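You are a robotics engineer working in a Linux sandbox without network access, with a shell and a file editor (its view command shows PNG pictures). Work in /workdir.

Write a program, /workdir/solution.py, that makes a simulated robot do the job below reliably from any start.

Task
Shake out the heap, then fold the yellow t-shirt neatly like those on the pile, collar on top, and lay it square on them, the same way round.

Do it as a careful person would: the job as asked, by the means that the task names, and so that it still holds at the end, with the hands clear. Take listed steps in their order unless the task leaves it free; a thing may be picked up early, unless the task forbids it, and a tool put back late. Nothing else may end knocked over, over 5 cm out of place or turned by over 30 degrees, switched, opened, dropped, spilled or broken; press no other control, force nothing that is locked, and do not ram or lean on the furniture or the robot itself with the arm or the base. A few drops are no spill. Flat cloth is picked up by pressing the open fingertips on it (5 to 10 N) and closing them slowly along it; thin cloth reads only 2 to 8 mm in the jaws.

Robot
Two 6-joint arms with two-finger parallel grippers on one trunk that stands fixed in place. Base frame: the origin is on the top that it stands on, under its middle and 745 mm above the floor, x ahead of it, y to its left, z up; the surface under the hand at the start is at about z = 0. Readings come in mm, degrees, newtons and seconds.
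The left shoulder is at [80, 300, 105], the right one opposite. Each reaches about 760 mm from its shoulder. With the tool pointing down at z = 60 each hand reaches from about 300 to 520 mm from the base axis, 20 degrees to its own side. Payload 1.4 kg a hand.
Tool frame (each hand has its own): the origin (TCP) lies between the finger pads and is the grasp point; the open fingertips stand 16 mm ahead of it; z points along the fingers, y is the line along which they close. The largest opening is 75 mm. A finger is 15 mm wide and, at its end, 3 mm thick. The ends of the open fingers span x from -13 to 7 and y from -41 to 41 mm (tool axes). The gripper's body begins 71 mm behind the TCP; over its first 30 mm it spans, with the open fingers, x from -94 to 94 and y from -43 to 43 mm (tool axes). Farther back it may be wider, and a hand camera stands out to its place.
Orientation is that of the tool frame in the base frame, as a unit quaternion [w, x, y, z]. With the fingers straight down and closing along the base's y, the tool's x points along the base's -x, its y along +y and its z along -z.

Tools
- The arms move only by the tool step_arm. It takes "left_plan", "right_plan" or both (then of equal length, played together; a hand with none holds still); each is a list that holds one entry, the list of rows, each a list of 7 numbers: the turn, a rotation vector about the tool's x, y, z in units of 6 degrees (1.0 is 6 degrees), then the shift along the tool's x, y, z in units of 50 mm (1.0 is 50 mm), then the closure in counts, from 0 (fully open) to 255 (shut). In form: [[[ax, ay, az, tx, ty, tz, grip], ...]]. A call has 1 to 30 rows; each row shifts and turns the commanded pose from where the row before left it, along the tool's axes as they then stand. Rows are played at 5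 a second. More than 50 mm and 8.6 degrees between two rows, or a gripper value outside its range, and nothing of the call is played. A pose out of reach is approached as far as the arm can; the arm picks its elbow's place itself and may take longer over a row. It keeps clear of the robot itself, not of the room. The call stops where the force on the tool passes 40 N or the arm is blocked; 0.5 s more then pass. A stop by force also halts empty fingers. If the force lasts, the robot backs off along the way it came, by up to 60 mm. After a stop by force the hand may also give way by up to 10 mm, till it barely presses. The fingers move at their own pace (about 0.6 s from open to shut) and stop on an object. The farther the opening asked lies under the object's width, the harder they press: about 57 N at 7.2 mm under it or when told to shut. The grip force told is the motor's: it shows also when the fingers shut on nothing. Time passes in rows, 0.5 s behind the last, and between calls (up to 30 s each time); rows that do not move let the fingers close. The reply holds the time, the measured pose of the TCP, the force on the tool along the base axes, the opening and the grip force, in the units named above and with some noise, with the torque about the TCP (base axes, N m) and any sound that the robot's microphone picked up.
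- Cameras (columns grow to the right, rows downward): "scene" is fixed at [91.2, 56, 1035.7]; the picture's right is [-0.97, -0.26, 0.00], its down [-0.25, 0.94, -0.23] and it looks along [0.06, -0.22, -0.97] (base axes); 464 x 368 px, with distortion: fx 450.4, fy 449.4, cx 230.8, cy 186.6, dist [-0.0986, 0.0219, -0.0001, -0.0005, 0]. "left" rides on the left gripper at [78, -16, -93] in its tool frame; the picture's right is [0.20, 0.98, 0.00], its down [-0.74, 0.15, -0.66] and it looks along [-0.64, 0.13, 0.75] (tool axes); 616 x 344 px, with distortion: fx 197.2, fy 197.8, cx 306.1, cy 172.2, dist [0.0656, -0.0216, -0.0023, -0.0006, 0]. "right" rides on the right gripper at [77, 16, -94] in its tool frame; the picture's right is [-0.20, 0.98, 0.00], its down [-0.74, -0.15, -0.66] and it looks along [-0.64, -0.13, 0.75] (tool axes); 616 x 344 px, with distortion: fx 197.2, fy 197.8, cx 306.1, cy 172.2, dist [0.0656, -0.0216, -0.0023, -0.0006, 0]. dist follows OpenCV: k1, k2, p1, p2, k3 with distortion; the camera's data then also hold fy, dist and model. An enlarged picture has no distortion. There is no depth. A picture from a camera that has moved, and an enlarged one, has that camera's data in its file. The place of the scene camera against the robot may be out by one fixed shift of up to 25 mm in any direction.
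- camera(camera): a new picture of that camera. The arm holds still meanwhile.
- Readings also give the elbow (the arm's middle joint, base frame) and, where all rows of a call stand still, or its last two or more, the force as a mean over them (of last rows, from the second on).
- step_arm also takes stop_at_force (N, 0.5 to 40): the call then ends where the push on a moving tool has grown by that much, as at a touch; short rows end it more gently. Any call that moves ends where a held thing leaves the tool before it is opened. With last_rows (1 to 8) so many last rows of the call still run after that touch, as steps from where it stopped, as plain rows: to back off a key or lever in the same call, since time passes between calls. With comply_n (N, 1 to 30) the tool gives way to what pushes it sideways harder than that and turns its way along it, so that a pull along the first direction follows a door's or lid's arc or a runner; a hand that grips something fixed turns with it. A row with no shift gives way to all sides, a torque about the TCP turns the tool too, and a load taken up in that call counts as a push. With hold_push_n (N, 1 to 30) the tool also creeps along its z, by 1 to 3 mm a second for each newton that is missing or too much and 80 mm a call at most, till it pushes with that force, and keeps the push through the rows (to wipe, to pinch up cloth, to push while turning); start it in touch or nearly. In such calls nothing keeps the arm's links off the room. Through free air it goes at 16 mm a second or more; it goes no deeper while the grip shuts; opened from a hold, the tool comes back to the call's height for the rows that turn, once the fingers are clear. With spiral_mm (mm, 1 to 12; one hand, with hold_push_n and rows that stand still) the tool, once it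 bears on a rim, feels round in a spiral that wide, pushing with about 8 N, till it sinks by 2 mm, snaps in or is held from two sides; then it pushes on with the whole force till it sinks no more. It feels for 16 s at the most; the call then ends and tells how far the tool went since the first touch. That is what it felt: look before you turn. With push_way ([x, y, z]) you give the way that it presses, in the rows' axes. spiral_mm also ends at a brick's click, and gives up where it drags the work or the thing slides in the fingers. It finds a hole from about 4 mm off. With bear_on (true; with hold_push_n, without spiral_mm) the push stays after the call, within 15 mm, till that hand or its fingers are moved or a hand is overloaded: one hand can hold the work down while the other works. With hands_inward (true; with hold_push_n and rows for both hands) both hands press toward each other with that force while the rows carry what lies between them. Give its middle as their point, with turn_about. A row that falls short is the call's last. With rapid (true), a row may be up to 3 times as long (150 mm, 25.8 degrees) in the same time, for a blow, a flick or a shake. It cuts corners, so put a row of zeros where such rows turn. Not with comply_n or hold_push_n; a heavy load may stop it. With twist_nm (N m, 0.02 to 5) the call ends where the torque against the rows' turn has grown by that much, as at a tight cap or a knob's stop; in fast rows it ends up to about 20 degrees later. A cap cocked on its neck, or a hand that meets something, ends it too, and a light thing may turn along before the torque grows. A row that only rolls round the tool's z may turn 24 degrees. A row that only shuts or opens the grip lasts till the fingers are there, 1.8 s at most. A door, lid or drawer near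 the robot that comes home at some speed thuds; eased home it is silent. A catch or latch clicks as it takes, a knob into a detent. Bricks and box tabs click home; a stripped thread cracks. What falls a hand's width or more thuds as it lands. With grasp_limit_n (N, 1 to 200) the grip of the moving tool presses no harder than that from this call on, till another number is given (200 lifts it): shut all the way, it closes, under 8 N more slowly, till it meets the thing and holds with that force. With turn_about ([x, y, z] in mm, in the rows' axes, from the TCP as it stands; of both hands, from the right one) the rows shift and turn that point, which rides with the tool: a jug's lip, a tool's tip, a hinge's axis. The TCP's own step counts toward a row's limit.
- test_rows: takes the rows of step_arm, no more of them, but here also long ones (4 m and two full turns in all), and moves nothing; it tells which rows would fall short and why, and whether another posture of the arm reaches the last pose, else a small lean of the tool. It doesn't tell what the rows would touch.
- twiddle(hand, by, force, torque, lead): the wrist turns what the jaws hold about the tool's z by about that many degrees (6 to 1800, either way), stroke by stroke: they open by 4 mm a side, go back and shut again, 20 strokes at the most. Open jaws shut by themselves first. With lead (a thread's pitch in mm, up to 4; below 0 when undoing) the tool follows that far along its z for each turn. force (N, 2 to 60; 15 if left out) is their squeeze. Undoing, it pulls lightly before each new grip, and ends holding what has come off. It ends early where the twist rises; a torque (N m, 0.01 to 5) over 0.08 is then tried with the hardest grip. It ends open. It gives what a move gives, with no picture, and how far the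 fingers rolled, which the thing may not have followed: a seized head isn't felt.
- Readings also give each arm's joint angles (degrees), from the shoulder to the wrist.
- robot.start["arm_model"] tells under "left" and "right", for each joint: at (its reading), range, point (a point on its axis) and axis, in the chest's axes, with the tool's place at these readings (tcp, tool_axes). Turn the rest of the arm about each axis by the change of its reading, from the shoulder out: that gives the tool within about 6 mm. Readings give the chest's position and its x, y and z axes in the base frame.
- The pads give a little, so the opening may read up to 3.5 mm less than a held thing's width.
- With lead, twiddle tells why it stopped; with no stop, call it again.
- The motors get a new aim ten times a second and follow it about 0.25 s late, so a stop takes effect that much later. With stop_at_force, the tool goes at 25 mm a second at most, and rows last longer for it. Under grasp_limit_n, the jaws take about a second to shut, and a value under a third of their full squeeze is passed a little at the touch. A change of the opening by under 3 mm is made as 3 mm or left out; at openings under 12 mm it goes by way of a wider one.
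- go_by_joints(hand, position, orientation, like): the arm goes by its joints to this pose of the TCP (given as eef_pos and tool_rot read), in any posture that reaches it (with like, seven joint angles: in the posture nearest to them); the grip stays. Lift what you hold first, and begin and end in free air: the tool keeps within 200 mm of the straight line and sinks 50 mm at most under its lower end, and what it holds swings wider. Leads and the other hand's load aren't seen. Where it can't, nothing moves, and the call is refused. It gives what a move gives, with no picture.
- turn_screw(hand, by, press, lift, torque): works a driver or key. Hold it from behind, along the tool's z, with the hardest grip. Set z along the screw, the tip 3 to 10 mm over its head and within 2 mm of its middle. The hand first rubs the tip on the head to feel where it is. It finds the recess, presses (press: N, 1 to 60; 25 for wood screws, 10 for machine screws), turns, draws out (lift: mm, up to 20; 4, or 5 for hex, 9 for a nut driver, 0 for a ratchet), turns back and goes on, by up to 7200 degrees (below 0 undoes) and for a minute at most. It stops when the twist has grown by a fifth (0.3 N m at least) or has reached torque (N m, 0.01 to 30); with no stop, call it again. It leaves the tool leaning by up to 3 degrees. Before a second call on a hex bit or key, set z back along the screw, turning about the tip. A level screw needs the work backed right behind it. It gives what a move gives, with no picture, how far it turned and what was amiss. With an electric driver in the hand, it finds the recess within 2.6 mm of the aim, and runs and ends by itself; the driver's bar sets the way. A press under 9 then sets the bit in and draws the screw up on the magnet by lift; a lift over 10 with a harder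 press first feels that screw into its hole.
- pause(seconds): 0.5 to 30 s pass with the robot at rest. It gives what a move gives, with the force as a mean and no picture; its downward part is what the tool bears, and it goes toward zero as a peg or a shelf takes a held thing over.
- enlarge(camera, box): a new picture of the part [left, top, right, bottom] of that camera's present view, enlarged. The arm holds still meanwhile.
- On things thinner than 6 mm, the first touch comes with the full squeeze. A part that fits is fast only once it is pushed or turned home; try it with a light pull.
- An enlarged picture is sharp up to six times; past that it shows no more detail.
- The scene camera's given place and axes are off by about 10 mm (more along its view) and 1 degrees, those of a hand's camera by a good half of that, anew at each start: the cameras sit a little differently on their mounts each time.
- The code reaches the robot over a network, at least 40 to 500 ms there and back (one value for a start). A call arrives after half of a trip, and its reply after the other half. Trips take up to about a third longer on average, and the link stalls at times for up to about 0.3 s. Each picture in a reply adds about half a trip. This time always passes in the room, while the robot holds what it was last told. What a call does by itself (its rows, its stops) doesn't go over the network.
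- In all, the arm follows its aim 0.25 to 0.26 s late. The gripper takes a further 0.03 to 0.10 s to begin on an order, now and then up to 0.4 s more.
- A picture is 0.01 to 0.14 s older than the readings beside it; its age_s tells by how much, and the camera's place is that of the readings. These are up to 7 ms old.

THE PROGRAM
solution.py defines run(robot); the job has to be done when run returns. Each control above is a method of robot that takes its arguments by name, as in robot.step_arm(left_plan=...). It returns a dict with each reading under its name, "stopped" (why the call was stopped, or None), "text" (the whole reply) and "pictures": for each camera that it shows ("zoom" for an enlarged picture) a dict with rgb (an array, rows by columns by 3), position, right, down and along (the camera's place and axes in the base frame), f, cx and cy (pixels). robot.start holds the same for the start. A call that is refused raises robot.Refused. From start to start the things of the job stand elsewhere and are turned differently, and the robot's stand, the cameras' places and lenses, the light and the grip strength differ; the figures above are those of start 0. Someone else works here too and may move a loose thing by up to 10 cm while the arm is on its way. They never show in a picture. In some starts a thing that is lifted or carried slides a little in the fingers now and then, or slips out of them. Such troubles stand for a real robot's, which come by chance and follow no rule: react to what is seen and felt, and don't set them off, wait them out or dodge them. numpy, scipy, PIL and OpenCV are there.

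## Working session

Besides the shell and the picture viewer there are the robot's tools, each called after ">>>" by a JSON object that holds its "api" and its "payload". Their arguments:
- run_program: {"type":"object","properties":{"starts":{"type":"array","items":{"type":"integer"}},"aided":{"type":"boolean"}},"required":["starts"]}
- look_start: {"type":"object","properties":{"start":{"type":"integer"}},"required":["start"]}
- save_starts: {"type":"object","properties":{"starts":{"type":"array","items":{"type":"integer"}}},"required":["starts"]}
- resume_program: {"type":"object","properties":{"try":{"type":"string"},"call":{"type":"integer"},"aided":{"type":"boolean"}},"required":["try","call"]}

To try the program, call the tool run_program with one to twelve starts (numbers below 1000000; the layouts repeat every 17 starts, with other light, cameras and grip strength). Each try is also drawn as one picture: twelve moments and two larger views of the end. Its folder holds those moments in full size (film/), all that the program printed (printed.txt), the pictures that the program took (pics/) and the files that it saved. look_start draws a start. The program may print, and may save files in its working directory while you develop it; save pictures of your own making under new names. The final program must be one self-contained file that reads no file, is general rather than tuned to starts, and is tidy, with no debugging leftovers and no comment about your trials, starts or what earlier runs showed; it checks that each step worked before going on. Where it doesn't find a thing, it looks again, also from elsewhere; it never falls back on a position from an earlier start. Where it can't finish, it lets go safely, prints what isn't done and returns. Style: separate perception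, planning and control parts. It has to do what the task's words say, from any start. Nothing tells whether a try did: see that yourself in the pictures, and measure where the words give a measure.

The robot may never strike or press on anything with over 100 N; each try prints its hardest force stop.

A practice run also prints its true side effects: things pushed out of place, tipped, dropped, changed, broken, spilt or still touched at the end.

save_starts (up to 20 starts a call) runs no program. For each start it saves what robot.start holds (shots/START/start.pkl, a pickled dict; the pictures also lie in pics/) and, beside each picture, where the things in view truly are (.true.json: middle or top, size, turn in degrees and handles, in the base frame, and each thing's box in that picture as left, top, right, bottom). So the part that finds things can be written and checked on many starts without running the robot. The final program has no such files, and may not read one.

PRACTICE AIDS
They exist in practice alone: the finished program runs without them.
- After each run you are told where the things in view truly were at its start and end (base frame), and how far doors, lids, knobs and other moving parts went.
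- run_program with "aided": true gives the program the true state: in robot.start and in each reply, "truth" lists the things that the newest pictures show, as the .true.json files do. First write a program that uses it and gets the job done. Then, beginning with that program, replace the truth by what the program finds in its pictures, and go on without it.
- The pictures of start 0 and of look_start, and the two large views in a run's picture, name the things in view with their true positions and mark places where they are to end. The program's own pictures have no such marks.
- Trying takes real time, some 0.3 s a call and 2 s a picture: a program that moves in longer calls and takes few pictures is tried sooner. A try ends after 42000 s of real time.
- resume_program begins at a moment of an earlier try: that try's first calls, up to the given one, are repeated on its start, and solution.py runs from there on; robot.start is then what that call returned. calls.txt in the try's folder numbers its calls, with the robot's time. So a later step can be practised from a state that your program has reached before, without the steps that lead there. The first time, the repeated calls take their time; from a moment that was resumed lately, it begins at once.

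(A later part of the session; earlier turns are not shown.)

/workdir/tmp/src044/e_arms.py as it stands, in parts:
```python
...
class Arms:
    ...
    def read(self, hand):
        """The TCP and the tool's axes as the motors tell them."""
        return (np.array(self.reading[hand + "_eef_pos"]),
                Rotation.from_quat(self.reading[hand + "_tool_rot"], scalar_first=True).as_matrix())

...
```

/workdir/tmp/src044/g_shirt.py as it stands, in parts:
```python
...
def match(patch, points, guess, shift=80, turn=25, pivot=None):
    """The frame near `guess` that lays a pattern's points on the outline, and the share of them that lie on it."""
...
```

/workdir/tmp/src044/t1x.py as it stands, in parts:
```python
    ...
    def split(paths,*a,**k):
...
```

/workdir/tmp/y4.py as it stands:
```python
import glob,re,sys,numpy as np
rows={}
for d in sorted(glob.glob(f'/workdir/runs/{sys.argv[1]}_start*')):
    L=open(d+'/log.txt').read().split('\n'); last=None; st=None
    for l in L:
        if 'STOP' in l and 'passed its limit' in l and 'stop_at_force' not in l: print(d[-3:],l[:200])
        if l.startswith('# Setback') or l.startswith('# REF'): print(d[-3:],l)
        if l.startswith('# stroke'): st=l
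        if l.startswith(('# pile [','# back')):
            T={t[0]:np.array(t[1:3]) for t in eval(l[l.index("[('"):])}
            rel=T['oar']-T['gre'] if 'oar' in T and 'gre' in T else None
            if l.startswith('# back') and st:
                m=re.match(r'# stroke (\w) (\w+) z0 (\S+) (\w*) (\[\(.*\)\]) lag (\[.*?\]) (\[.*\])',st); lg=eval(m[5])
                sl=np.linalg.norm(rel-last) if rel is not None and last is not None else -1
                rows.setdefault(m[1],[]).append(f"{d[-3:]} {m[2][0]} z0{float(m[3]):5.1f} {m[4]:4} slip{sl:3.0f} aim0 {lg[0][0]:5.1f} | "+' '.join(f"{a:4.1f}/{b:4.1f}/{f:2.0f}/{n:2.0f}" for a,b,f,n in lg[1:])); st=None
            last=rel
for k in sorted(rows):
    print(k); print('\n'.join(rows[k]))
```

```bash
cd /workdir/tmp; cat > z2.py <<'EOF'
import sys,glob,re,numpy as np
np.set_printoptions(precision=1,suppress=True,linewidth=200)
for d in sorted(glob.glob(f'/workdir/runs/{sys.argv[1]}_start*')):
    L=[l for l in open(d+'/log.txt').read().split('\n') if re.match(r'# (down|part|pushed|back|margins)',l) or 'STOP' in l]; o=''
    A=lambda l:[np.array(a.split(),float) for a in re.findall(r'\[([-\d\. e]+)\]',l)]
    T=lambda l:{n:np.array([x,y],float) for n,x,y in re.findall(r"\('(\S+)', (\S+), (\S+), \S+\)",l)}
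    for l in L:
        if l.startswith('# margins'): t=T(l)
        if l.startswith('# down'): a=A(l); o='%s at %4.0f,%4.0f dn %4.1f/%2.0f |'%(d[-3:],*a[0][:2],a[0][2],a[1][2])
        if l.startswith('# part'): a=A(l); o+=' %4.1f/%2.0f'%(a[0][2],a[1][2])
        if l.startswith('# pushed'): a=A(l); o+=' | z %.1f pose %s'%(a[1][2],a[3].round())
        if l.startswith('# back'):
            u=T(l); k=[k for k in ('pin','gre','t-s') if k in u and k in t][0]
            print(o,'board %.0f pile %.0f'%(np.linalg.norm(u['oar']-t['oar']),np.linalg.norm(u[k]-t[k])) if 'oar' in u and 'oar' in t else ''); t=u
EOF
python z2.py 044; grep -n "STOP\|stopped" ../runs/044_start232/log.txt | grep -v "grown" | cut -c1-260 | tail -n 5; python y4.py 043 | head -n 80 | cut -c1-200
```

```text
221 at  371, -90 dn -2.1/ 4 | -0.6/ 0 -1.3/-1 -0.6/-1  1.0/ 0 | z 0.0 pose [ 15.   5. -20.] board 128 pile 127
221 at  379,-210 dn -3.8/ 4 | -1.7/-2 -1.6/-0 -2.1/-0 -0.0/ 0 | z 0.0 pose [ 15.   6. -20.] board 126 pile 126
221 at  380,-341 dn -4.3/ 4 | -1.3/-0 -1.9/ 0 -1.9/ 1 -1.3/-1 -1.1/ 0 | z 0.0 pose [ 15.   5. -20.] board 133 pile 133
222 at  369,-103 dn -2.2/ 5 | -0.9/ 1 -0.2/-0 -0.7/-0  0.8/ 2  0.3/-0 | z 0.0 pose [ 19.   7. -20.] board 173 pile 172
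222 at  379,-266 dn -3.7/ 4 | -0.6/-0 -2.2/-1 -1.7/-0 -1.9/ 1  0.1/ 0 | z 0.0 pose [ 19.   7. -20.] board 170 pile 170
223 at  392,-126 dn -2.3/ 4 | -0.5/-0 -2.2/ 3  2.1/ 0 -1.3/-1  1.1/-1 | z 0.4 pose [-20.  -3. -21.] board 134 pile 134
223 at  377,-264 dn -3.2/ 4 | -0.3/-0 -1.9/ 1 -1.7/ 0 -0.2/-1  0.4/ 0 | z 0.0 pose [-24.  -8. -19.] board 134 pile 135
224 at  460,  -4 dn -4.0/ 4 | -0.5/ 0 -1.5/ 4 -1.3/ 2  0.7/ 1 -0.7/ 6 | z 2.2 pose [14. 18. 26.] board 139 pile 138
224 at  429, 127 dn -0.6/ 4 |  2.6/-0 -0.8/ 2 -0.4/-1  3.6/-1 -0.4/ 0 | z 0.0 pose [14. -5. 20.] board 151 pile 151
224 at  376, 275 dn -2.0/ 8 |  1.8/ 0 -1.7/ 8  0.5/-0  0.5/ 0  0.2/-1 | z 0.0 pose [13. -5. 20.] board 156 pile 155
224 at  412, 545 dn  1.7/ 6 |  2.5/-0  3.0/-0  3.7/ 1  3.7/ 0  3.5/ 0 | z 0.0 pose [ 88. -15.   0.] board 156 pile 157
225 at  461,  13 dn -3.4/ 6 | -1.1/ 2  0.8/-1 -0.6/ 5  0.2/ 8  1.6/ 6 | z 2.5 pose [12. 23. 27.] board 146 pile 146
225 at  422, 148 dn -2.0/ 9 |  0.4/-1 -0.3/-0 -1.3/-1  0.3/ 0  0.6/ 1 | z 0.0 pose [13. -5. 20.] board 158 pile 156
225 at  363, 306 dn -3.3/ 8 | -0.3/ 0 -1.0/-1 -1.8/ 1 -0.6/-1 -0.2/ 0 | z 0.0 pose [12. -4. 20.] board 163 pile 164
225 at  397, 584 dn  0.5/ 4 |  2.2/-1  1.5/-0  3.1/ 0  4.0/-1  6.1/ 8 | z 3.2 pose [-91. -20.  36.] board 150 pile 153
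226 at  428, -93 dn  0.1/ 4 |  1.9/ 0  2.3/-0  0.8/ 1  0.7/-1 | z 0.0 pose [ -2.  -1. -21.] board 125 pile 125
226 at  404,-219 dn -1.9/ 4 |  2.2/-0 -1.5/ 2 -2.0/ 7  0.9/-0  0.3/-0 | z 0.0 pose [ -2.  -1. -21.] board 135 pile 135
227 at  474,  -1 dn  5.5/ 9 |  5.5/-1  3.9/-0  7.4/ 1  7.8/ 0  7.5/ 1 | z 2.5 pose [-154.   16.   31.] board 81 pile 145
227 at  426, 140 dn  5.3/ 6 |  7.4/ 0  5.4/ 2  5.4/ 1  5.2/ 2  7.1/-0 | z 0.0 pose [ 30. -10.  18.] board 13 pile 149
228 at  467, -16 dn -0.2/ 7 |  4.1/-0  2.2/ 0  1.5/-1  1.7/-1  1.6/ 0 | z 2.8 pose [-158.   22.   32.] board 153 pile 152
228 at  411, 128 dn -1.7/ 5 |  0.2/-0 -1.3/ 1  0.1/-1  0.1/ 0 -0.2/ 0 | z 0.0 pose [22. -8. 20.] board 152 pile 152
228 at  351, 268 dn -2.9/ 7 |  1.3/ 0 -1.4/ 4 -1.9/ 8  0.7/ 0  1.0/ 1 | z 0.0 pose [24. -8. 19.] board 155 pile 153
228 at  268, 399 dn -1.1/ 8 |  1.1/ 0  1.7/ 0  0.6/-0  1.6/ 1  1.6/ 1 | z 0.0 pose [22. -8. 19.] board 157 pile 157
229 at  367,-105 dn -2.1/ 9 |  1.4/-1 -1.2/-0 -0.1/-1 -0.1/-1  1.2/ 0 | z 0.0 pose [ 25.   9. -19.] board 157 pile 155
229 at  375,-246 dn -3.8/ 5 | -0.0/-2 -2.6/-0 -2.1/-0 -1.4/-0  0.2/-1 | z 0.0 pose [ 24.   9. -19.] board 160 pile 161
230 at  465, -17 dn -2.8/ 4 | -1.2/ 1 -0.8/-1  0.4/-0 -0.1/ 0 -0.6/ 2 | z 1.8 pose [ 1. 20. 21.] board 155 pile 156
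230 at  433, 128 dn -1.1/ 4 |  1.3/-1 -0.4/ 0  1.0/ 0  0.3/-0  1.2/-0 | z 0.0 pose [ 1. -0. 21.] board 164 pile 164
230 at  394, 287 dn -2.4/ 5 |  0.5/-0 -1.0/ 0 -0.1/-0 -0.1/-1 | z 0.0 pose [ 1. -0. 21.] board 90 pile 88
230 at  478, 458 dn -0.7/ 4 |  1.9/ 0  2.1/ 0  1.3/ 2  0.5/ 1  1.1/ 1 | z 0.0 pose [80. -9.  2.] board 133 pile 135
230 at  336, 485 dn  0.9/ 6 |  3.3/ 0  1.7/-2  3.3/-1  3.3/-0 | z 0.0 pose [ 74. -20.   6.] board 134 pile 135
231 at  459, -18 dn -3.6/ 5 | -1.0/-1  0.5/-0 -1.5/ 6 -1.4/ 2 -0.5/ 1 | z 2.5 pose [18. 20. 29.] board 168 pile 165
231 at  406, 136 dn -2.0/ 8 |  1.2/-1 -1.2/-0  0.3/ 0  0.0/-0  0.7/ 0  1.2/ 1 | z 0.0 pose [17. -6. 20.] board 176 pile 175
231 at  344, 301 dn -3.3/ 5 | -0.3/-0 -1.1/ 0 -0.7/-1 -1.2/ 0 | z 0.0 pose [18. -6. 20.] board 90 pile 90
231 at  285, 379 dn -2.8/ 6 | -0.2/ 1 -0.5/-1 -0.2/ 0 -0.2/ 0 | z 0.0 pose [16. -6. 20.] board 97 pile 97
231 at  381, 604 dn -0.8/ 5 |  2.5/-1  0.9/-0  0.2/ 0  0.7/-2  1.3/ 1 | z 0.0 pose [ 92. -15.  -1.] board 136 pile 138
232 at  399,-103 dn -3.0/ 9 |  0.1/-0 -2.1/ 1 -1.5/-1 -0.8/-1 -0.8/ 1 | z 0.0 pose [ -1.  -0. -21.] board 150 pile 150
232 at  382,-250 dn -4.6/ 6 | -1.4/-0 -2.2/-1 -2.8/ 0 -2.1/-0 -1.6/-1 | z 0.0 pose [  0.   0. -21.] board 157 pile 156
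45:43 step_arm real=52 t=60.9 right_plan=11 stop_at_force=6 | r [473.2, 31.3, 21.8] F=[-1, -1, 0] gap=0.0 STOP stopped in row 8 (right hand): the force on the tool changed by as much as was asked; the 
50:48 step_arm real=57 t=67.7 right_plan=11 stop_at_force=6 | r [311.9, 121.6, 22.8] F=[-1, -1, 0] gap=0.0 STOP stopped in row 8 (right hand): the force on the tool changed by as much as was asked; the 
57:55 step_arm real=63 t=76.6 right_plan=11 stop_at_force=6 | r [383.5, -26.7, 18.5] F=[-2, -2, 1] gap=0.0 STOP stopped in row 10 (right hand): the force on the tool changed by as much as was asked; the
77:71 step_arm real=671 t=113.7 left_plan=16 right_plan=16 stop_at_force=7 | l [546.6, 82.2, 455.4] F=[1, -4, 0] gap=2.3 | r [547.2, -349.8, 459.7] F=[0, 2, 2] gap=2.1 STOP stopped in row 16 (left hand): the force on the tool changed by as much as was asked; t
346:290 step_arm real=2382 t=384.0 right_plan=2 hold_push_n=25.0 | r [366.1, -252.0, 59.8] F=[3, 0, 15] gap=75.0 STOP stopped in row 2 (right hand): the force on the tool passed its limit at 40 N (the reading
207 49 step_arm real=66 t=74.0 left_plan=3 | l [93.8, 527.3, 67.3] F=[-1, -1, 1] gap=75.1 STOP stopped in row 3 (left hand): the force on the tool passed its limit at 40 N (the readings
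211 142 step_arm real=422 t=205.0 left_plan=4 | l [278.1, 571.0, 20.0] F=[2, 0, 12] gap=0.0 STOP stopped in row 4 (left hand): the force on the tool passed its limit at 44 N (the readings
213 55 step_arm real=78 t=75.1 left_plan=24 hold_push_n=25.0 | l [49.6, 582.9, 65.0] F=[0, -1, 4] gap=74.8 STOP stopped in row 5 (left hand): the force on the tool passed its limit at 40 N (the readin
213 # Setback the pile is not quite back in its place
218 166 step_arm real=262 t=240.3 left_plan=3 | l [53.5, 567.3, 71.3] F=[0, -1, -1] gap=74.4 STOP stopped in row 3 (left hand): the force on the tool passed its limit at 40 N (the readings
220 91 step_arm real=155 t=131.1 left_plan=3 | l [135.0, 582.8, 74.3] F=[0, -3, 0] gap=74.7 STOP stopped in row 3 (left hand): the force on the tool passed its limit at 40 N (the readings
220 101 step_arm real=167 t=143.4 left_plan=3 | l [134.5, 581.2, 73.8] F=[-1, -2, -1] gap=75.1 STOP stopped in row 3 (left hand): the force on the tool passed its limit at 40 N (the readings
A
204 r z0  0.9      slip  3 aim0  -3.2 |  2.2/ 2.5/ 1/ 1  2.1/ 0.7/ 4/ 3  3.6/ 2.6/ 2/-1  3.5/ 1.5/ 1/ 0  4.3/ 2.9/ 0/ 0
204 r z0  0.4      slip  1 aim0  -2.7 |  2.5/ 4.1/ 1/ 1  1.2/ 0.8/ 2/ 0  2.6/ 1.1/ 1/ 1  3.7/ 3.0/ 2/ 0  3.3/ 3.1/ 1/ 0
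204 r z0  2.0      slip  3 aim0  -2.3 |  2.0/ 3.2/-1/ 0  0.3/ 2.0/ 6/ 3
205 r z0  0.1      slip  1 aim0  -0.9 |  2.5/ 1.7/ 1/ 0  3.1/ 2.6/ 1/ 0  3.0/ 2.9/ 1/ 0  2.7/ 2.2/ 0/ 0
205 r z0 -0.7      slip  2 aim0  -4.1 |  2.5/ 3.4/ 0/ 0  1.8/ 1.9/ 1/-1  2.3/ 0.9/ 1/-1  3.6/ 2.0/ 1/ 0  4.0/ 4.8/ 3/ 0
206 r z0  1.4      slip  8 aim0  -1.7 |  2.2/ 1.5/ 2/ 0  2.9/ 1.6/ 4/ 1  3.3/ 1.6/ 0/ 0  4.0/ 3.3/ 3/ 1
206 r z0  0.5      slip  2 aim0  -3.3 |  2.5/ 3.8/ 1/ 0  1.4/ 0.7/ 3/ 1  2.9/ 1.9/ 1/ 0  3.4/ 2.2/ 3/ 1
208 l z0  2.0      slip  2 aim0  -2.3 |  2.5/ 1.7/ 6/ 5  2.6/ 1.3/ 5/ 2  3.2/ 0.8/ 4/ 3  4.3/ 1.5/ 3/-1  4.8/ 3.1/ 0/-1
208 l z0  2.0      slip  1 aim0  -2.7 |  2.5/ 1.2/ 2/ 2  3.3/ 2.5/ 3/ 0  3.2/ 1.7/ 1/ 0  3.8/ 2.7/ 1/ 0  3.7/ 2.4/ 1/ 0  3.7/ 2.6/ 2/-1
208 l z0  2.0      slip 18 aim0  -2.3 |  1.4/ 0.5/ 0/ 0  2.8/ 1.6/ 4/ 1  3.9/ 2.4/ 3/ 0  3.5/ 3.4/ 3/ 1  2.6/ 1.6/ 4/ 2  3.3/ 2.1/ 3/-1
209 r z0  0.6      slip  2 aim0  -1.3 |  2.2/ 2.3/-1/-1  2.2/ 0.6/ 3/ 0  3.8/ 3.1/ 3/ 0  3.3/ 2.5/ 2/ 0  3.3/ 2.6/ 1/ 0  3.2/ 2.1/ 1/ 0
210 l z0  2.0      slip -1 aim0  -3.3 |  2.2/ 1.2/ 4/ 2  2.8/ 0.8/ 5/ 3  3.7/ 1.7/ 3/ 0  3.8/ 1.6/ 3/ 0  4.3/ 3.1/ 1/ 1  3.6/ 3.1/ 2/ 0
210 l z0 -0.0      slip -1 aim0  -1.9 |  2.2/ 1.9/ 2/ 0  2.6/ 0.9/ 3/ 1  3.9/ 2.4/ 3/ 0  3.9/ 3.0/ 0/-2
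210 l z0  0.6      slip -1 aim0  -2.3 |  2.5/ 2.2/ 1/-1  2.7/ 1.1/ 4/ 2  3.8/ 2.0/ 2/ 0  4.2/ 2.8/ 2/ 0
211 l z0  2.0      slip  2 aim0  -2.1 |  2.2/ 1.4/ 3/-1  2.4/ 1.1/ 3/ 0  3.2/ 1.7/ 3/ 0  3.6/ 2.0/ 2/ 0  3.7/ 2.4/ 3/ 0
211 l z0 -1.1      slip  2 aim0  -2.4 |  2.5/ 1.3/ 1/ 0  3.5/ 2.3/ 3/ 0  3.6/ 2.5/ 4/ 3  3.6/ 2.1/ 7/ 8  3.9/ 2.9/ 8/ 9
211 l z0  0.5      slip  1 aim0  -1.3 |  2.5/ 1.6/ 0/ 0  3.2/ 2.0/ 1/ 1  3.6/ 2.2/ 7/ 9  3.9/ 2.3/10/13  4.0/ 1.4/17/24
212 r z0  0.9      slip  6 aim0  -1.8 |  2.5/ 1.0/ 0/ 0  3.7/ 2.8/ 2/-1  3.5/ 2.4/ 1/ 0  3.5/ 2.1/ 2/ 0
212 r z0 -0.2      slip  2 aim0  -2.6 |  2.5/ 4.5/ 1/ 0  0.9/ 0.7/ 2/ 3  2.3/ 2.0/ 1/ 2  2.7/ 1.5/ 2/ 0  3.5/ 2.7/ 2/ 0
218 l z0  2.0      slip  1 aim0  -2.0 |  2.2/ 2.2/ 3/ 0  1.9/ 0.4/ 4/ 0  3.2/ 0.8/ 3/-1  4.3/ 2.1/ 3/ 0  4.3/ 3.0/ 2/ 0
218 l z0  0.3      slip  5 aim0  -3.1 |  2.2/ 3.1/ 0/ 2  1.6/ 0.4/ 3/ 4  3.3/ 0.9/ 2/ 1  4.6/ 3.1/ 2/ 0  4.1/ 3.3/ 2/ 1
218 l z0  2.0      slip  3 aim0  -1.8 |  3.3/ 4.0/ 5/ 4  1.0/ 2.4/ 5/ 4  0.1/ 0.9/ 7/ 6  0.6/ 0.0/ 7/ 5  2.4/ 0.7/ 2/-1  3.9/ 2.8/ 4/-1
B
204 r z0  1.0      slip  3 aim0  -3.0 | -3.2/-0.3/ 4/ 6 -3.4/ 0.5/ 3/ 2 -3.4/ 0.2/ 0/ 0 -3.4/-0.4/ 6/ 8
204 r z0  0.6      slip  3 aim0  -1.4 | -1.4/-0.2/ 4/ 5 -1.4/ 0.0/ 6/ 7 -1.4/ 1.3/ 2/ 1 -1.4/-0.2/12/18
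204 r z0  2.0      slip  1 aim0  -1.2 | -1.7/ 2.2/-2/ 1 -2.9/-0.3/ 9/ 7 -3.2/-0.0/ 2/ 3
205 r z0 -0.1      slip  7 aim0  -2.6 | -2.6/-0.1/ 6/ 8 -2.6/ 0.2/ 3/ 1 -2.6/ 1.2/ 1/-1 -2.6/ 1.6/ 1/ 0
205 r z0 -0.9      slip  1 aim0   0.0 |  0.0/-0.1/ 8/ 9  0.0/ 0.3/ 7/ 6  0.0/ 1.1/ 4/ 2  0.0/-0.2/15/14
205 r z0 -1.1      slip  1 aim0  -3.9 | -3.9/ 0.3/ 9/10 -3.9/ 1.9/ 1/ 0 -3.9/ 1.1/ 7/ 9
205 r z0 -1.0      slip  1 aim0  -3.5 | -3.5/-0.0/ 8/ 8 -3.5/ 3.5/ 2/ 0
206 r z0  1.4      slip  9 aim0  -3.1 | -3.3/-0.3/ 6/ 7 -3.5/ 0.3/ 0/ 0 -3.9/-0.2/ 1/ 0 -3.9/-0.1/ 1/ 0
206 r z0  0.5      slip  3 aim0  -3.1 | -3.1/ 0.2/ 7/ 7 -3.1/ 1.8/ 2/ 0 -3.1/ 1.5/ 2/ 1
207 l z0  2.0      slip  6 aim0  -5.0 | -5.1/ 0.3/ 6/ 5 -6.1/ 0.7/ 0/ 1 -6.8/ 0.6/ 2/-1 -6.8/ 0.4/ 2/ 2
207 l z0  0.8      slip  4 aim0  -1.4 | -1.6/ 0.1/ 4/ 5 -1.8/ 1.5/ 2/ 0 -1.8/ 1.1/ 5/ 4 -1.8/ 3.0/ 1/-1
207 l z0  2.0      slip 15 aim0  -2.6 | -3.2/ 2.3/ 7/ 4 -4.2/ 0.3/ 7/ 4 -4.2/ 1.6/ 3/-2 -3.9/ 1.0/ 6/ 4 -3.3/ 1.9/ 3/ 2
208 l z0  2.0      slip  7 aim0  -1.9 | -2.1/ 1.8/ 5/ 4 -3.0/ 1.1/ 3/ 2 -3.5/ 1.3/ 2/ 1 -3.8/-0.1/ 7/ 9
208 l z0  2.0      slip  3 aim0  -2.7 | -2.7/ 0.7/ 5/ 5 -3.1/ 0.9/ 2/ 0 -3.1/ 0.2/ 4/ 6
208 l z0  2.0      slip  1 aim0  -2.8 | -2.8/ 0.4/ 5/ 4 -2.8/ 1.1/ 2/ 0 -2.8/ 1.0/ 1/-1
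208 l z0  2.0      slip 11 aim0  -1.9 | -2.6/ 0.3/ 2/ 6 -3.5/-1.9/ 5/ 3 -3.5/-1.5/ 6/ 4 -3.8/-0.9/ 6/ 3 -3.8/-0.4/ 6/ 2
209 r z0  0.9      slip  9 aim0  -1.5 | -1.7/-0.3/ 5/ 6 -1.9/ 0.1/ 1/ 1 -1.9/ 0.3/ 2/ 0 -1.9/-0.0/ 7/ 7
210 l z0  2.0      slip -1 aim0  -2.0 | -2.1/ 0.3/ 6/ 7 -3.0/-0.1/ 6/ 4 -3.4/-0.8/ 5/ 3 -3.8/-0.7/ 0/ 1
210 l z0  0.3      slip -1 aim0  -2.7 | -2.9/-0.2/ 2/ 4 -3.1/ 1.9/ 2/ 0 -3.1/ 0.4/ 7/ 8
210 l z0  0.2      slip -1 aim0  -1.9 | -1.9/ 0.2/ 6/ 7 -1.9/ 1.4/ 4/ 2 -1.9/ 4.8/ 2/ 0
211 l z0  2.0      slip  9 aim0  -2.0 | -2.2/-0.1/ 0/ 3 -3.1/-1.6/ 8/ 9 -3.9/-2.3/ 5/ 3 -3.9/-2.3/ 6/ 8
211 l z0 -1.7      slip  6 aim0  -3.2 | -3.2/ 0.9/ 5/ 6 -3.2/ 1.7/ 8/ 9 -3.2/ 2.8/ 7/ 8 -3.2/ 3.7/ 6/ 5
211 l z0  0.8      slip  5 aim0  -1.6 | -1.6/ 0.9/ 0/ 2 -1.6/ 1.9/ 1/ 0 -1.6/ 4.4/ 1/ 0 -1.6/ 5.0/ 2/ 1
212 r z0  0.9      slip 10 aim0  -1.8 | -1.8/-0.2/ 4/ 6 -1.8/ 0.1/ 1/ 0 -1.8/ 1.7/ 2/ 1 -1.8/ 2.1/ 1/ 0
212 r z0  0.1      slip  1 aim0  -2.9 | -2.9/ 0.2/ 0/ 0 -2.9/ 2.9/ 1/ 0 -2.9/ 0.7/ 3/ 0 -2.9/-0.5/14/16
212 r z0  0.2      slip  1 aim0  -3.1 | -3.1/-0.1/ 6/ 7 -3.1/ 1.3/ 2/ 1
213 l z0  0.5      slip  8 aim0  -4.7 | -4.7/ 0.2/ 7/ 7 -5.4/ 0.8/ 2/ 1 -5.8/ 0.4/ 3/-1 -5.8/-0.6/ 6/ 8
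213 l z0 -0.6      slip  4 aim0  -2.6 | -2.6/ 0.5/ 5/ 4 -2.6/ 1.4/ 2/ 1 -2.6/ 2.1/ 1/ 1
220 l z0  2.0      slip  3 aim0  -1.9 | -2.0/ 2.1/-2/ 0 -2.9/ 1.4/ 2/-1 -3.7/ 0.7/ 2/ 0 -3.7/-0.5/ 6/ 8
220 l z0  1.4      slip  4 aim0  -2.0 | -2.2/-0.3/ 6/ 6 -2.4/ 0.0/ 7/ 7 -2.4/ 2.0/ 2/ 0
220 l z0  1.1      slip  2 aim0  -1.8 | -1.8/-0.1/ 5/ 6 -1.8/ 1.2/ 5/ 5 -1.8/ 4.8/ 1/ 0
220 l z0  2.0      slip  5 aim0  -1.2 | -1.2/ 7.5/ 7/ 7 -2.1/ 6.8/ 5/ 2 -3.2/ 4.8/ 4/ 0
C
204 r z0  1.4      slip  4 aim0  -3.7 |  2.5/ 1.6/ 0/ 0  3.0/ 0.9/ 2/ 0  4.1/ 2.3/ 1/ 0  4.3/ 3.0/ 1/ 0  3.8/ 2.6/ 1/-1
204 r z0  0.9      slip  0 aim0  -3.4 |  2.5/ 2.9/ 1/ 0  2.2/ 1.4/ 0/ 0  3.1/ 1.8/ 1/ 0  3.6/ 1.8/ 1/ 1  4.2/ 2.8/ 2/-1
204 r z0  2.0      slip  2 aim0  -2.0 |  2.0/ 3.2/ 5/ 3  0.7/ 1.8/ 7/ 4
205 r z0  0.6      slip  1 aim0  -4.2 |  2.5/ 0.7/ 1/ 0  4.0/ 2.1/ 2/ 0  4.3/ 1.9/ 0/ 0  4.8/ 4.9/ 0/ 1
205 r z0 -0.4      slip  1 aim0  -2.4 |  2.5/ 3.0/ 0/ 0  2.1/ 0.5/ 0/ 1  3.7/ 3.6/ 1/ 0  2.8/ 2.4/ 2/ 0  2.9/ 2.8/ 3/-1
206 r z0  2.0      slip  8 aim0  -2.0 |  2.2/ 0.4/ 4/ 2  3.8/ 3.4/ 3/ 0  2.8/ 2.6/ 0/ 0  2.7/ 1.8/ 0/-1
206 r z0  1.5      slip  2 aim0  -3.4 |  2.2/ 2.7/-1/ 0  2.0/-0.2/ 8/ 8  4.1/ 1.6/ 3/ 0  4.9/ 1.8/ 3/ 1
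207 l z0  2.0      slip  2 aim0  -1.7 |  2.2/ 2.5/-1/ 1  1.6/ 1.1/ 6/ 2  2.1/ 1.5/ 0/-1  2.5/ 0.6/ 5/ 3  3.8/ 0.8/ 4/ 0
207 l z0  2.0      slip  0 aim0  -2.4 |  2.2/ 2.5/ 0/ 0  1.9/ 1.5/ 3/ 0  2.5/ 0.3/ 4/ 5  4.3/ 1.4/ 2/ 0  5.2/ 3.6/ 1/ 0
207 l z0  2.0      slip 14 aim0  -1.1 |  1.6/ 3.0/ 6/ 4  0.7/ 1.9/ 8/ 4  0.9/ 1.5/ 6/ 2  2.0/ 1.9/ 4/ 0  3.0/ 2.6/ 4/-1  3.8/ 4.7/ 4/ 4
208 l z0  2.0      slip  8 aim0  -1.6 |  2.2/ 2.7/ 8/ 9  1.5/ 1.2/ 9/ 9  1.9/-0.2/11/11  3.7/-0.4/12/12  5.7/ 0.5/ 9/11
208 l z0  2.0      slip  2 aim0  -2.2 |  2.2/ 1.2/ 9/ 9  2.8/-0.8/14/16  5.5/ 0.4/11/10  7.1/ 2.5/ 2/-1
208 l z0  2.0      slip  1 aim0  -2.7 |  2.5/ 1.6/ 9/ 9  3.2/ 0.9/ 9/11  4.5/ 2.2/ 2/-2  4.7/ 3.2/ 1/ 1
208 l z0  2.0      slip 18 aim0  -0.4 |  1.5/ 3.4/ 7/ 8  0.1/-0.7/ 9/11  2.9/-0.2/ 9/ 8  4.1/ 2.1/ 2/-1  3.8/ 2.0/ 3/ 0  4.0/ 2.6/ 3/ 0
209 r z0  1.6      slip  3 aim0  -4.0 |  2.2/ 1.1/ 3/ 0  3.0/ 0.7/ 2/ 1  4.3/ 1.8/ 3/ 1  4.8/ 1.4/ 2/ 0  5.7/ 4.0/ 2/-1  4.5/ 3.3/ 2/-1
210 l z0  2.0      slip -1 aim0  -2.9 |  1.9/ 2.1/ 6/ 3  1.7/ 1.3/ 6/ 1  2.2/ 1.3/ 3/ 0  2.7/ 1.3/ 0/ 0  3.4/ 1.4/ 4/ 1  4.1/ 2.2/ 3/ 0
```

```bash
cd /workdir/tmp; python q1.py 044 221,222,223,226,229,232 1.0; cp a.png a1.png;  python q1.py 044 224,225,227,228,230,231 1.0; python -c "
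import cv2; print(cv2.imread('a.png').shape)"
```

```text
(1395, 1620, 3)
```

View /workdir/tmp/a1.png

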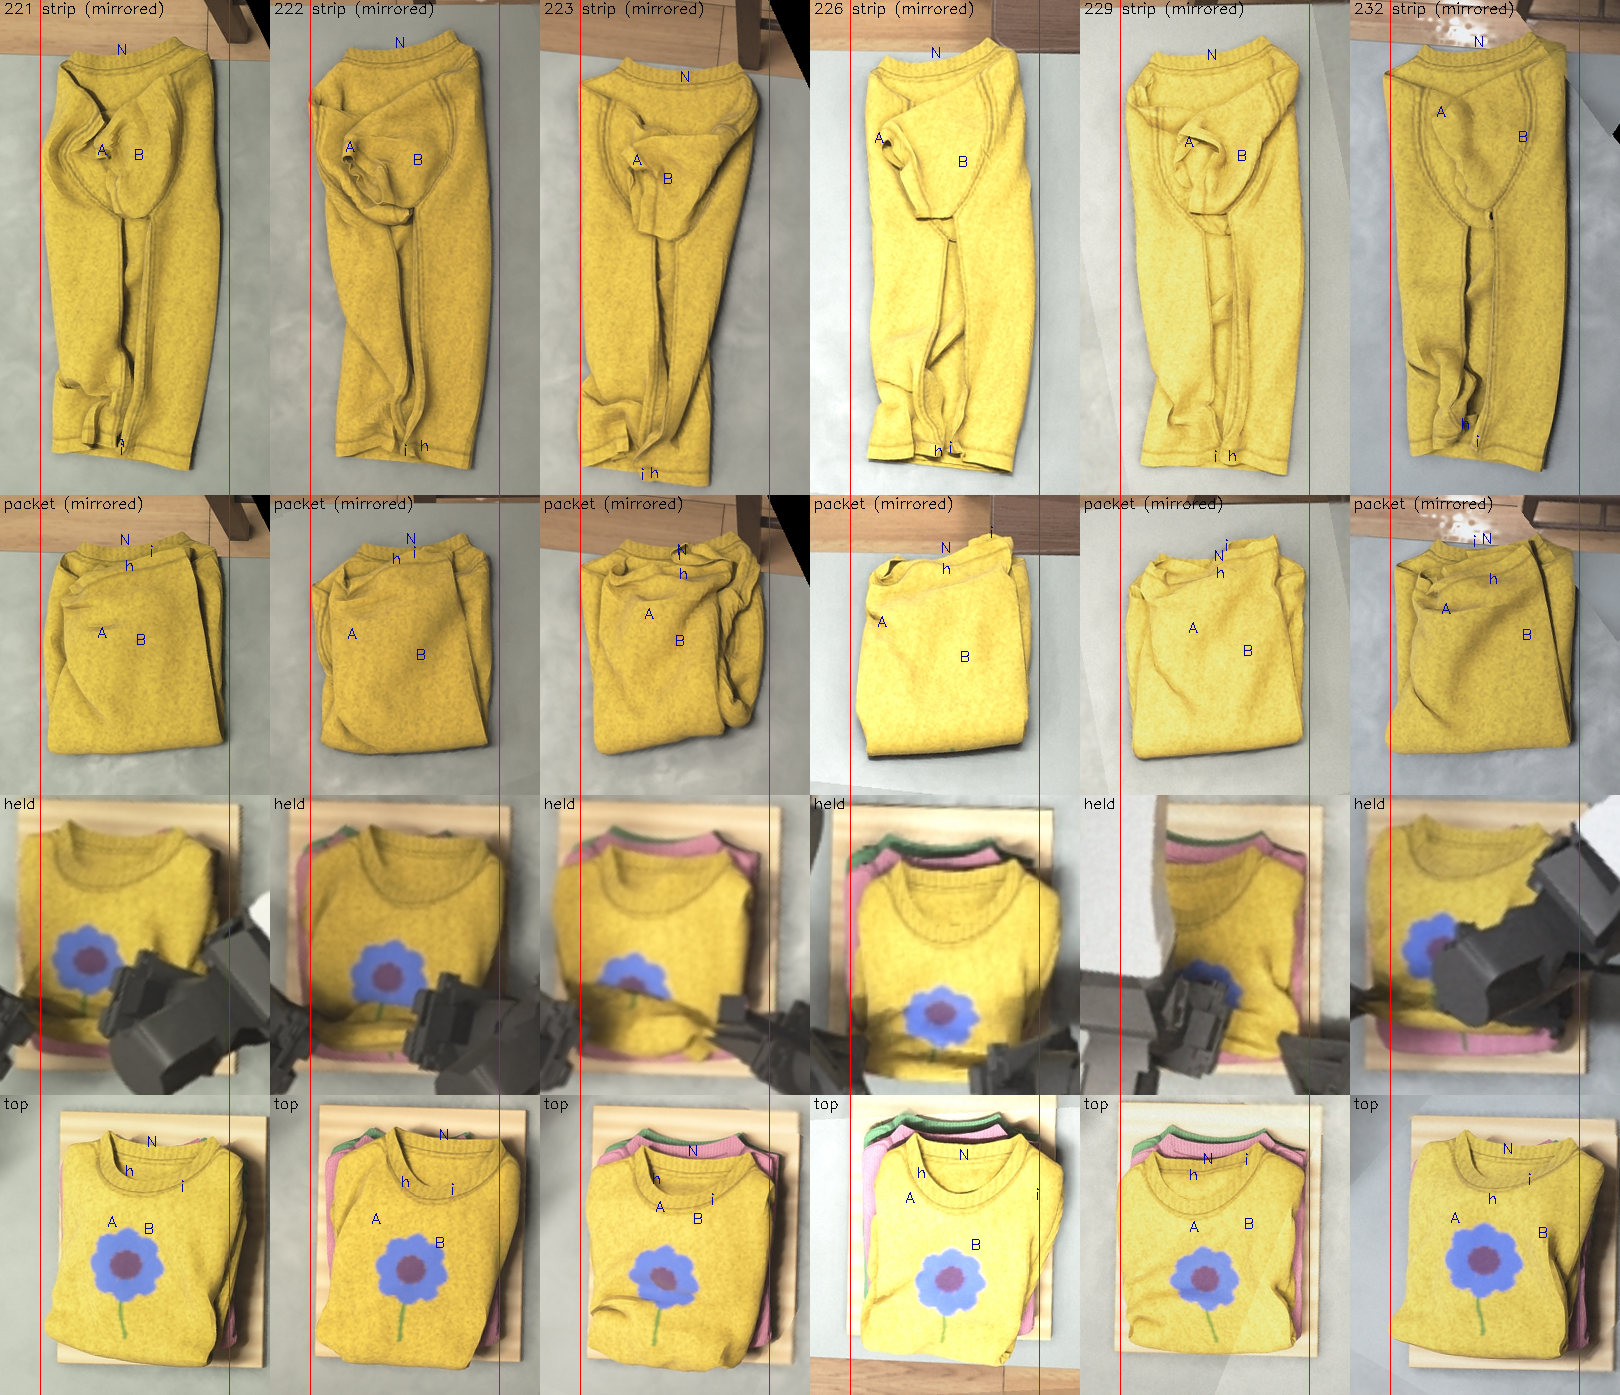

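View /workdir/tmp/a.png

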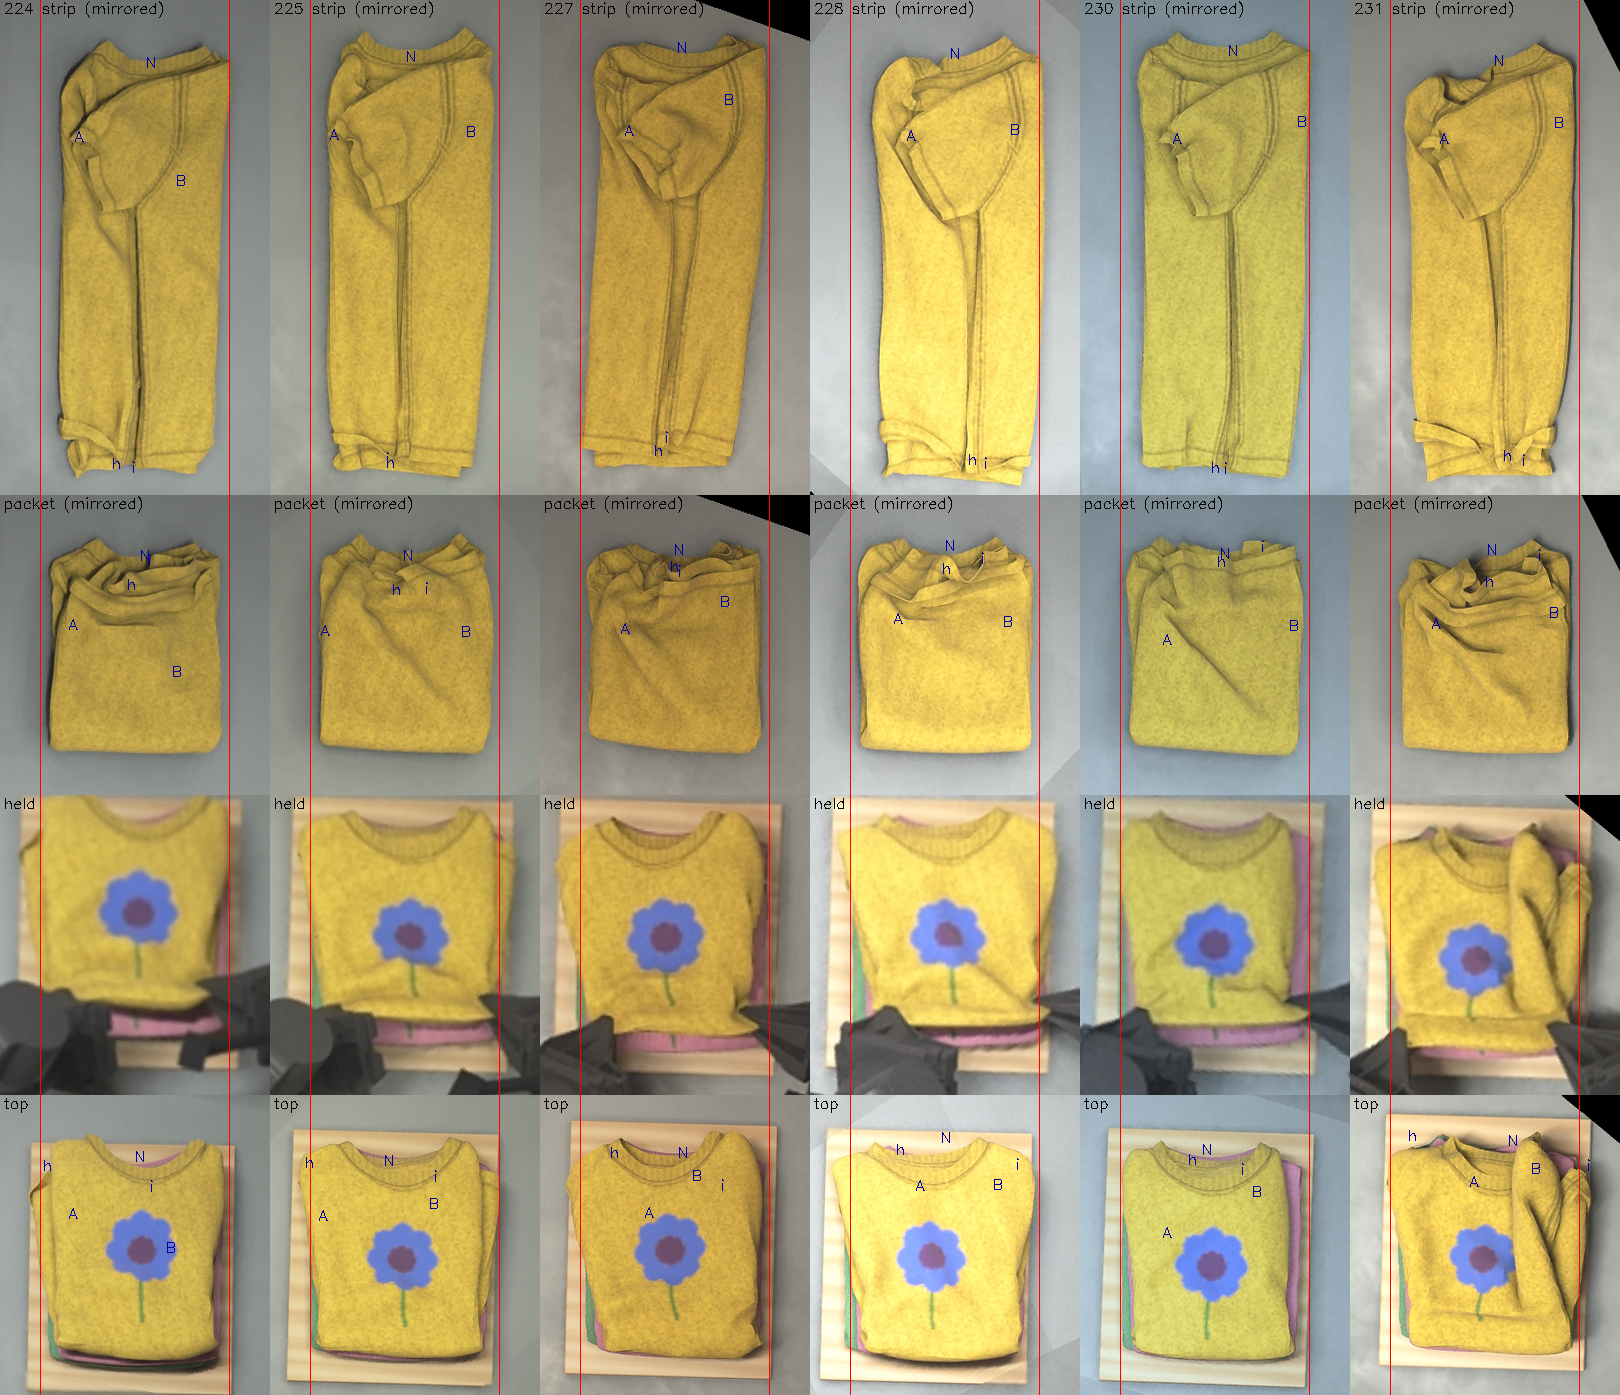

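```bash
cd /workdir/tmp; for s in 231 228; do awk '/# located half/{p=1} /# margins/{p=0} p' ../runs/044_start$s/log.txt | cut -c1-330 | grep -v "camera\|enlarge" | sed -n 1,60p | tail -n 24; echo; done; cat u4.py | head -40
```

```text
287 step_arm real=2490 t=437.2 left_plan=14 right_plan=14 rapid=True | l [205.2, -70.5, 94.5] F=[0, 1, 0] gap=48.8 | r [366.7, -56.3, 85.6] F=[-2, -1, -1] gap=49.0
# take {'left': array([216.3, -75.7,  15.3,   9.5,  41.8,  -7.7]), 'right': array([356.7, -72.8,  15.8,  -8.5,  -6.1, -13.7])} {'left': array([288. , 177.6,  79.1, -81.8,  52.1, -24.8]), 'right': array([336.2,  18.8,  79.5, -63.8,  36. ,  35.6])}
289 step_arm real=2510 t=439.6 left_plan=4 right_plan=4 | l [208.9, -73.6, 34.9] F=[-4, 0, 12] gap=48.8 | r [366.5, -55.6, 24.6] F=[0, 0, 2] gap=49.0
290 step_arm real=2535 t=440.5 right_plan=1 | r [366.5, -55.9, 22.0] F=[0, 0, 5] gap=49.0
291 step_arm real=2559 t=441.4 right_plan=1 | r [366.3, -56.7, 20.7] F=[2, 1, 10] gap=49.0
292 step_arm real=2602 t=443.1 left_plan=2 right_plan=2 | l [209.1, -66.3, 32.7] F=[-11, 7, 22] gap=30.4 | r [361.1, -68.9, 20.6] F=[3, 3, 11] gap=30.1
# mid left -1.0 21.8 short 22.8 [-11.3   7.4  21.5] 30.4
# mid right -0.0 1.7 short 1.7 [ 3.2  2.9 11.1] 30.1
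293 step_arm real=2630 t=444.3 left_plan=2 | l [210.8, -73.8, 33.6] F=[-6, 8, 11] gap=30.2
# mid left -1.0 23.3 short 15.1 [-5.7  7.6 11.2] 30.2
# mid right -0.0 1.6 short 1.6 [ 2.8  3.  11.7] 30.1
294 step_arm real=2655 t=445.4 left_plan=2 | l [212.2, -81.4, 34.4] F=[-2, 6, 7] gap=30.1
# mid left -1.0 21.4 short 7.2 [-2.4  6.2  6.9] 30.1
# mid right -0.0 1.6 short 1.6 [ 3.7  3.7 11.8] 30.1
295 step_arm real=2698 t=446.9 left_plan=4 right_plan=4 | l [215.6, -100.7, 35.9] F=[-2, -2, 4] gap=5.6 | r [355.7, -80.4, 21.7] F=[4, 3, 16] gap=7.7
# pinched left Scoop 48 lag -7.2 gap 5.6 [ 5.  -6.5  8.1]
# pinched right Scoop 48 lag -2.9 gap 7.7 [-6.5 -1.9  1. ]
# corrected 1.0 {'left': array([ 7.7, -2.7]), 'right': array([-0.2,  6.8])}
298 step_arm real=2834 t=453.1 left_plan=24 right_plan=24 rapid=True | l [455.2, 165.2, 304.3] F=[-1, 1, -2] gap=5.0 | r [525.4, 33.8, 289.6] F=[-1, 0, 0] gap=6.8
299 step_arm real=2904 t=456.2 left_plan=11 right_plan=11 rapid=True | l [301.0, 163.0, 99.3] F=[1, -3, 1] gap=5.0 | r [343.7, 21.4, 86.0] F=[0, 0, -2] gap=6.8
303 step_arm real=2970 t=458.8 left_plan=3 right_plan=3 | l [285.0, 157.1, 117.6] F=[0, 2, -1] gap=53.5 | r [327.6, 17.5, 102.8] F=[2, 1, -1] gap=54.4
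# opened [48, 48] [5.0, 6.8]
306 step_arm real=2993 t=460.8 left_plan=3 right_plan=3 | l [265.6, 149.3, 161.2] F=[1, 2, -2] gap=53.5 | r [309.3, 11.6, 146.1] F=[0, 0, -2] gap=54.4
307 step_arm real=2995 t=463.4 left_plan=9 right_plan=9 rapid=True | l [315.3, 484.5, 181.9] F=[2, 1, 1] gap=53.5 | r [453.7, -318.8, 126.2] F=[-2, -1, -2] gap=54.4

261 step_arm real=2316 t=349.6 left_plan=1 hold_push_n=25.0 | l [420.4, 99.9, 60.3] F=[-5, 8, 24] gap=73.8
262 step_arm real=2318 t=350.6 left_plan=2 hold_push_n=25.0 | l [420.1, 104.1, 59.1] F=[0, -1, 25] gap=74.4
263 step_arm real=2320 t=352.0 left_plan=4 | l [427.2, 101.1, 110.8] F=[-3, 3, -1] gap=74.4
264 go_by_joints real=2321 t=352.9 hand=left position=[418.645446123783, 100.90960492208372, 148.20191230500708] orientation=[0.08066851465056142, -0.1989841808646704, 0.9762146292291723, -0.030048031360440666] like=[24.8, 30.7, 0.0, 68.2, 71.5, 92.1, 47.3]
265 step_arm real=2322 t=355.0 left_plan=7 right_plan=7 rapid=True | l [318.0, 474.8, 177.6] F=[0, 1, 1] gap=74.4 | r [450.7, -321.1, 127.3] F=[-2, -1, 0] gap=52.7
# pile [404.5 117. ] 15.5 0.99 36670.0 [291.8   1.6] [('t-s', 296.0, -138.0, 56.0), ('pin', 417.0, 106.0, -76.0), ('gre', 426.0, 119.0, -79.0), ('oar', 420.0, 113.0, -77.0)]
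269 step_arm real=2335 t=363.4 left_plan=14 right_plan=14 rapid=True | l [203.2, -66.5, 88.2] F=[0, -1, 1] gap=48.4 | r [372.0, -57.5, 87.0] F=[-2, -2, -1] gap=49.9
# take {'left': array([216.8, -69. ,  16. ,   7.6,  33.6, -10.2]), 'right': array([357. , -71.8,  16.1, -19.4, -12.4, -11. ])} {'left': array([286.2, 172.7,  79.3, -79.5,  52.3, -18.8]), 'right': array([347.1,  11.2,  77.6, -52.5,   8.9,  67.3])}
271 step_arm real=2353 t=365.4 left_plan=4 right_plan=4 | l [207.4, -70.0, 28.1] F=[0, 1, 6] gap=48.7 | r [374.0, -56.3, 24.5] F=[1, 0, 2] gap=49.9
272 step_arm real=2370 t=366.2 left_plan=1 right_plan=1 | l [207.6, -69.6, 27.7] F=[-2, 0, 10] gap=48.4 | r [373.8, -56.5, 22.0] F=[1, 1, 4] gap=49.9
273 step_arm real=2391 t=367.0 right_plan=1 | r [373.5, -56.6, 20.5] F=[4, 2, 10] gap=49.9
274 step_arm real=2414 t=368.1 left_plan=2 right_plan=2 | l [209.8, -76.8, 27.4] F=[-4, 3, 16] gap=30.4 | r [367.0, -66.9, 20.4] F=[5, 4, 10] gap=31.0
# mid left -2.6 4.9 short 7.5 [-3.8  3.2 16.4] 30.4
# mid right 0.5 4.0 short 3.5 [ 4.6  3.7 10.4] 31.0
275 step_arm real=2579 t=374.3 left_plan=4 right_plan=4 | l [214.3, -93.8, 29.2] F=[-1, 3, 9] gap=7.8 | r [358.4, -76.8, 21.0] F=[4, 2, 12] gap=6.8
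# pinched left Scoop 48 lag -5.0 gap 7.8 [ 5.8 -4.3  5.8]
# pinched right Scoop 48 lag -0.1 gap 6.8 [-6.6  2.2  0.1]
# corrected 1.0 {'left': array([ 5.9, -4.2]), 'right': array([-4.2,  5.6])}
278 step_arm real=2718 t=380.3 left_plan=24 right_plan=24 rapid=True | l [478.1, 193.4, 301.0] F=[-2, -2, -3] gap=6.8 | r [537.1, 55.7, 295.1] F=[-2, 0, -1] gap=6.2
279 step_arm real=2779 t=383.1 left_plan=11 right_plan=11 rapid=True | l [294.9, 141.8, 95.9] F=[1, -2, 1] gap=6.8 | r [352.9, 10.0, 82.2] F=[2, 2, -2] gap=4.7
283 step_arm real=2821 t=385.1 left_plan=3 right_plan=3 | l [279.4, 141.3, 109.6] F=[1, 0, -1] gap=54.2 | r [334.9, 5.9, 101.2] F=[2, 0, -1] gap=52.7
# opened [48, 48] [6.8, 4.7]
286 step_arm real=2826 t=386.7 left_plan=3 right_plan=3 | l [260.5, 132.1, 152.6] F=[1, -1, -1] gap=54.2 | r [312.1, 0.2, 145.0] F=[1, -1, -1] gap=52.7
287 step_arm real=2828 t=389.1 left_plan=9 right_plan=9 rapid=True | l [319.6, 480.8, 179.8] F=[-1, -2, -1] gap=54.2 | r [450.3, -316.8, 128.9] F=[-1, 1, 0] gap=52.7

# u4.py RUN starts : the commanded rows of the last T1 carry, relative to the line between the hands
from u1 import *
for s in sys.argv[2].split(','):
    run=sys.argv[1]
    if '/' in s: run,s=s.split('/')
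    d=f'/workdir/runs/{run}_start{s}'; R,at=tools(d); T=[t for t in takes(d) if t[1] and ' Scoop 48' in t[1][0][2]][-1]; n=T[1][-1][0]
    ns=[k for k in range(n+1,n+12) if R[k][1]=='step_arm' and 'left_plan' in R[k][2] and 'right_plan' in R[k][2] and R[k][2]['left_plan'][0][-1][6]==255]
    P={h:[at(n,h)[:2]] for h in SIDE}
    for k in ns:
        for h in SIDE:
            for w in np.array(R[k][2][h+'_plan'][0]):
                p,a=P[h][-1]; P[h].append((p+a@w[3:6]*50,a@Rotation.from_rotvec(w[:3]*6,degrees=True).as_matrix()))
    print('==',run,s,len(P['left']),'rows; end',[(at(ns[-1],h)[0]-P[h][-1][0]).round() for h in SIDE],[at(ns[-1],h)[2] for h in SIDE])
    if len(sys.argv)>3: step=int(sys.argv[3])
    else: step=3
    for i in list(range(0,len(P['left'])-1,step))+[-1]:
        tips={h:P[h][i][0]+16*P[h][i][1][:,2] for h in SIDE}; e=tips['left']-tips['right']; span=np.linalg.norm(e); e/=span; nrm=np.cross(e,[0,0,1]); o=''
        for h in SIDE:
            a=P[h][i][1]; y=a[:,1]*np.sign(a[:,1]@nrm+1e-9); 
            o+=' | %s twist %4.0f cant %4.0f tilt %4.0f'%(h[0],np.degrees(np.arcsin(y@e)),np.degrees(np.arcsin(a[:,2]@nrm)),np.degrees(np.arcsin(a[:,2]@e)))
        print('%3d'%i,((tips['left']+tips['right'])/2).round(),'hd %4.0f span %3.0f'%(bearing(nrm[:2]),span),o)
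```

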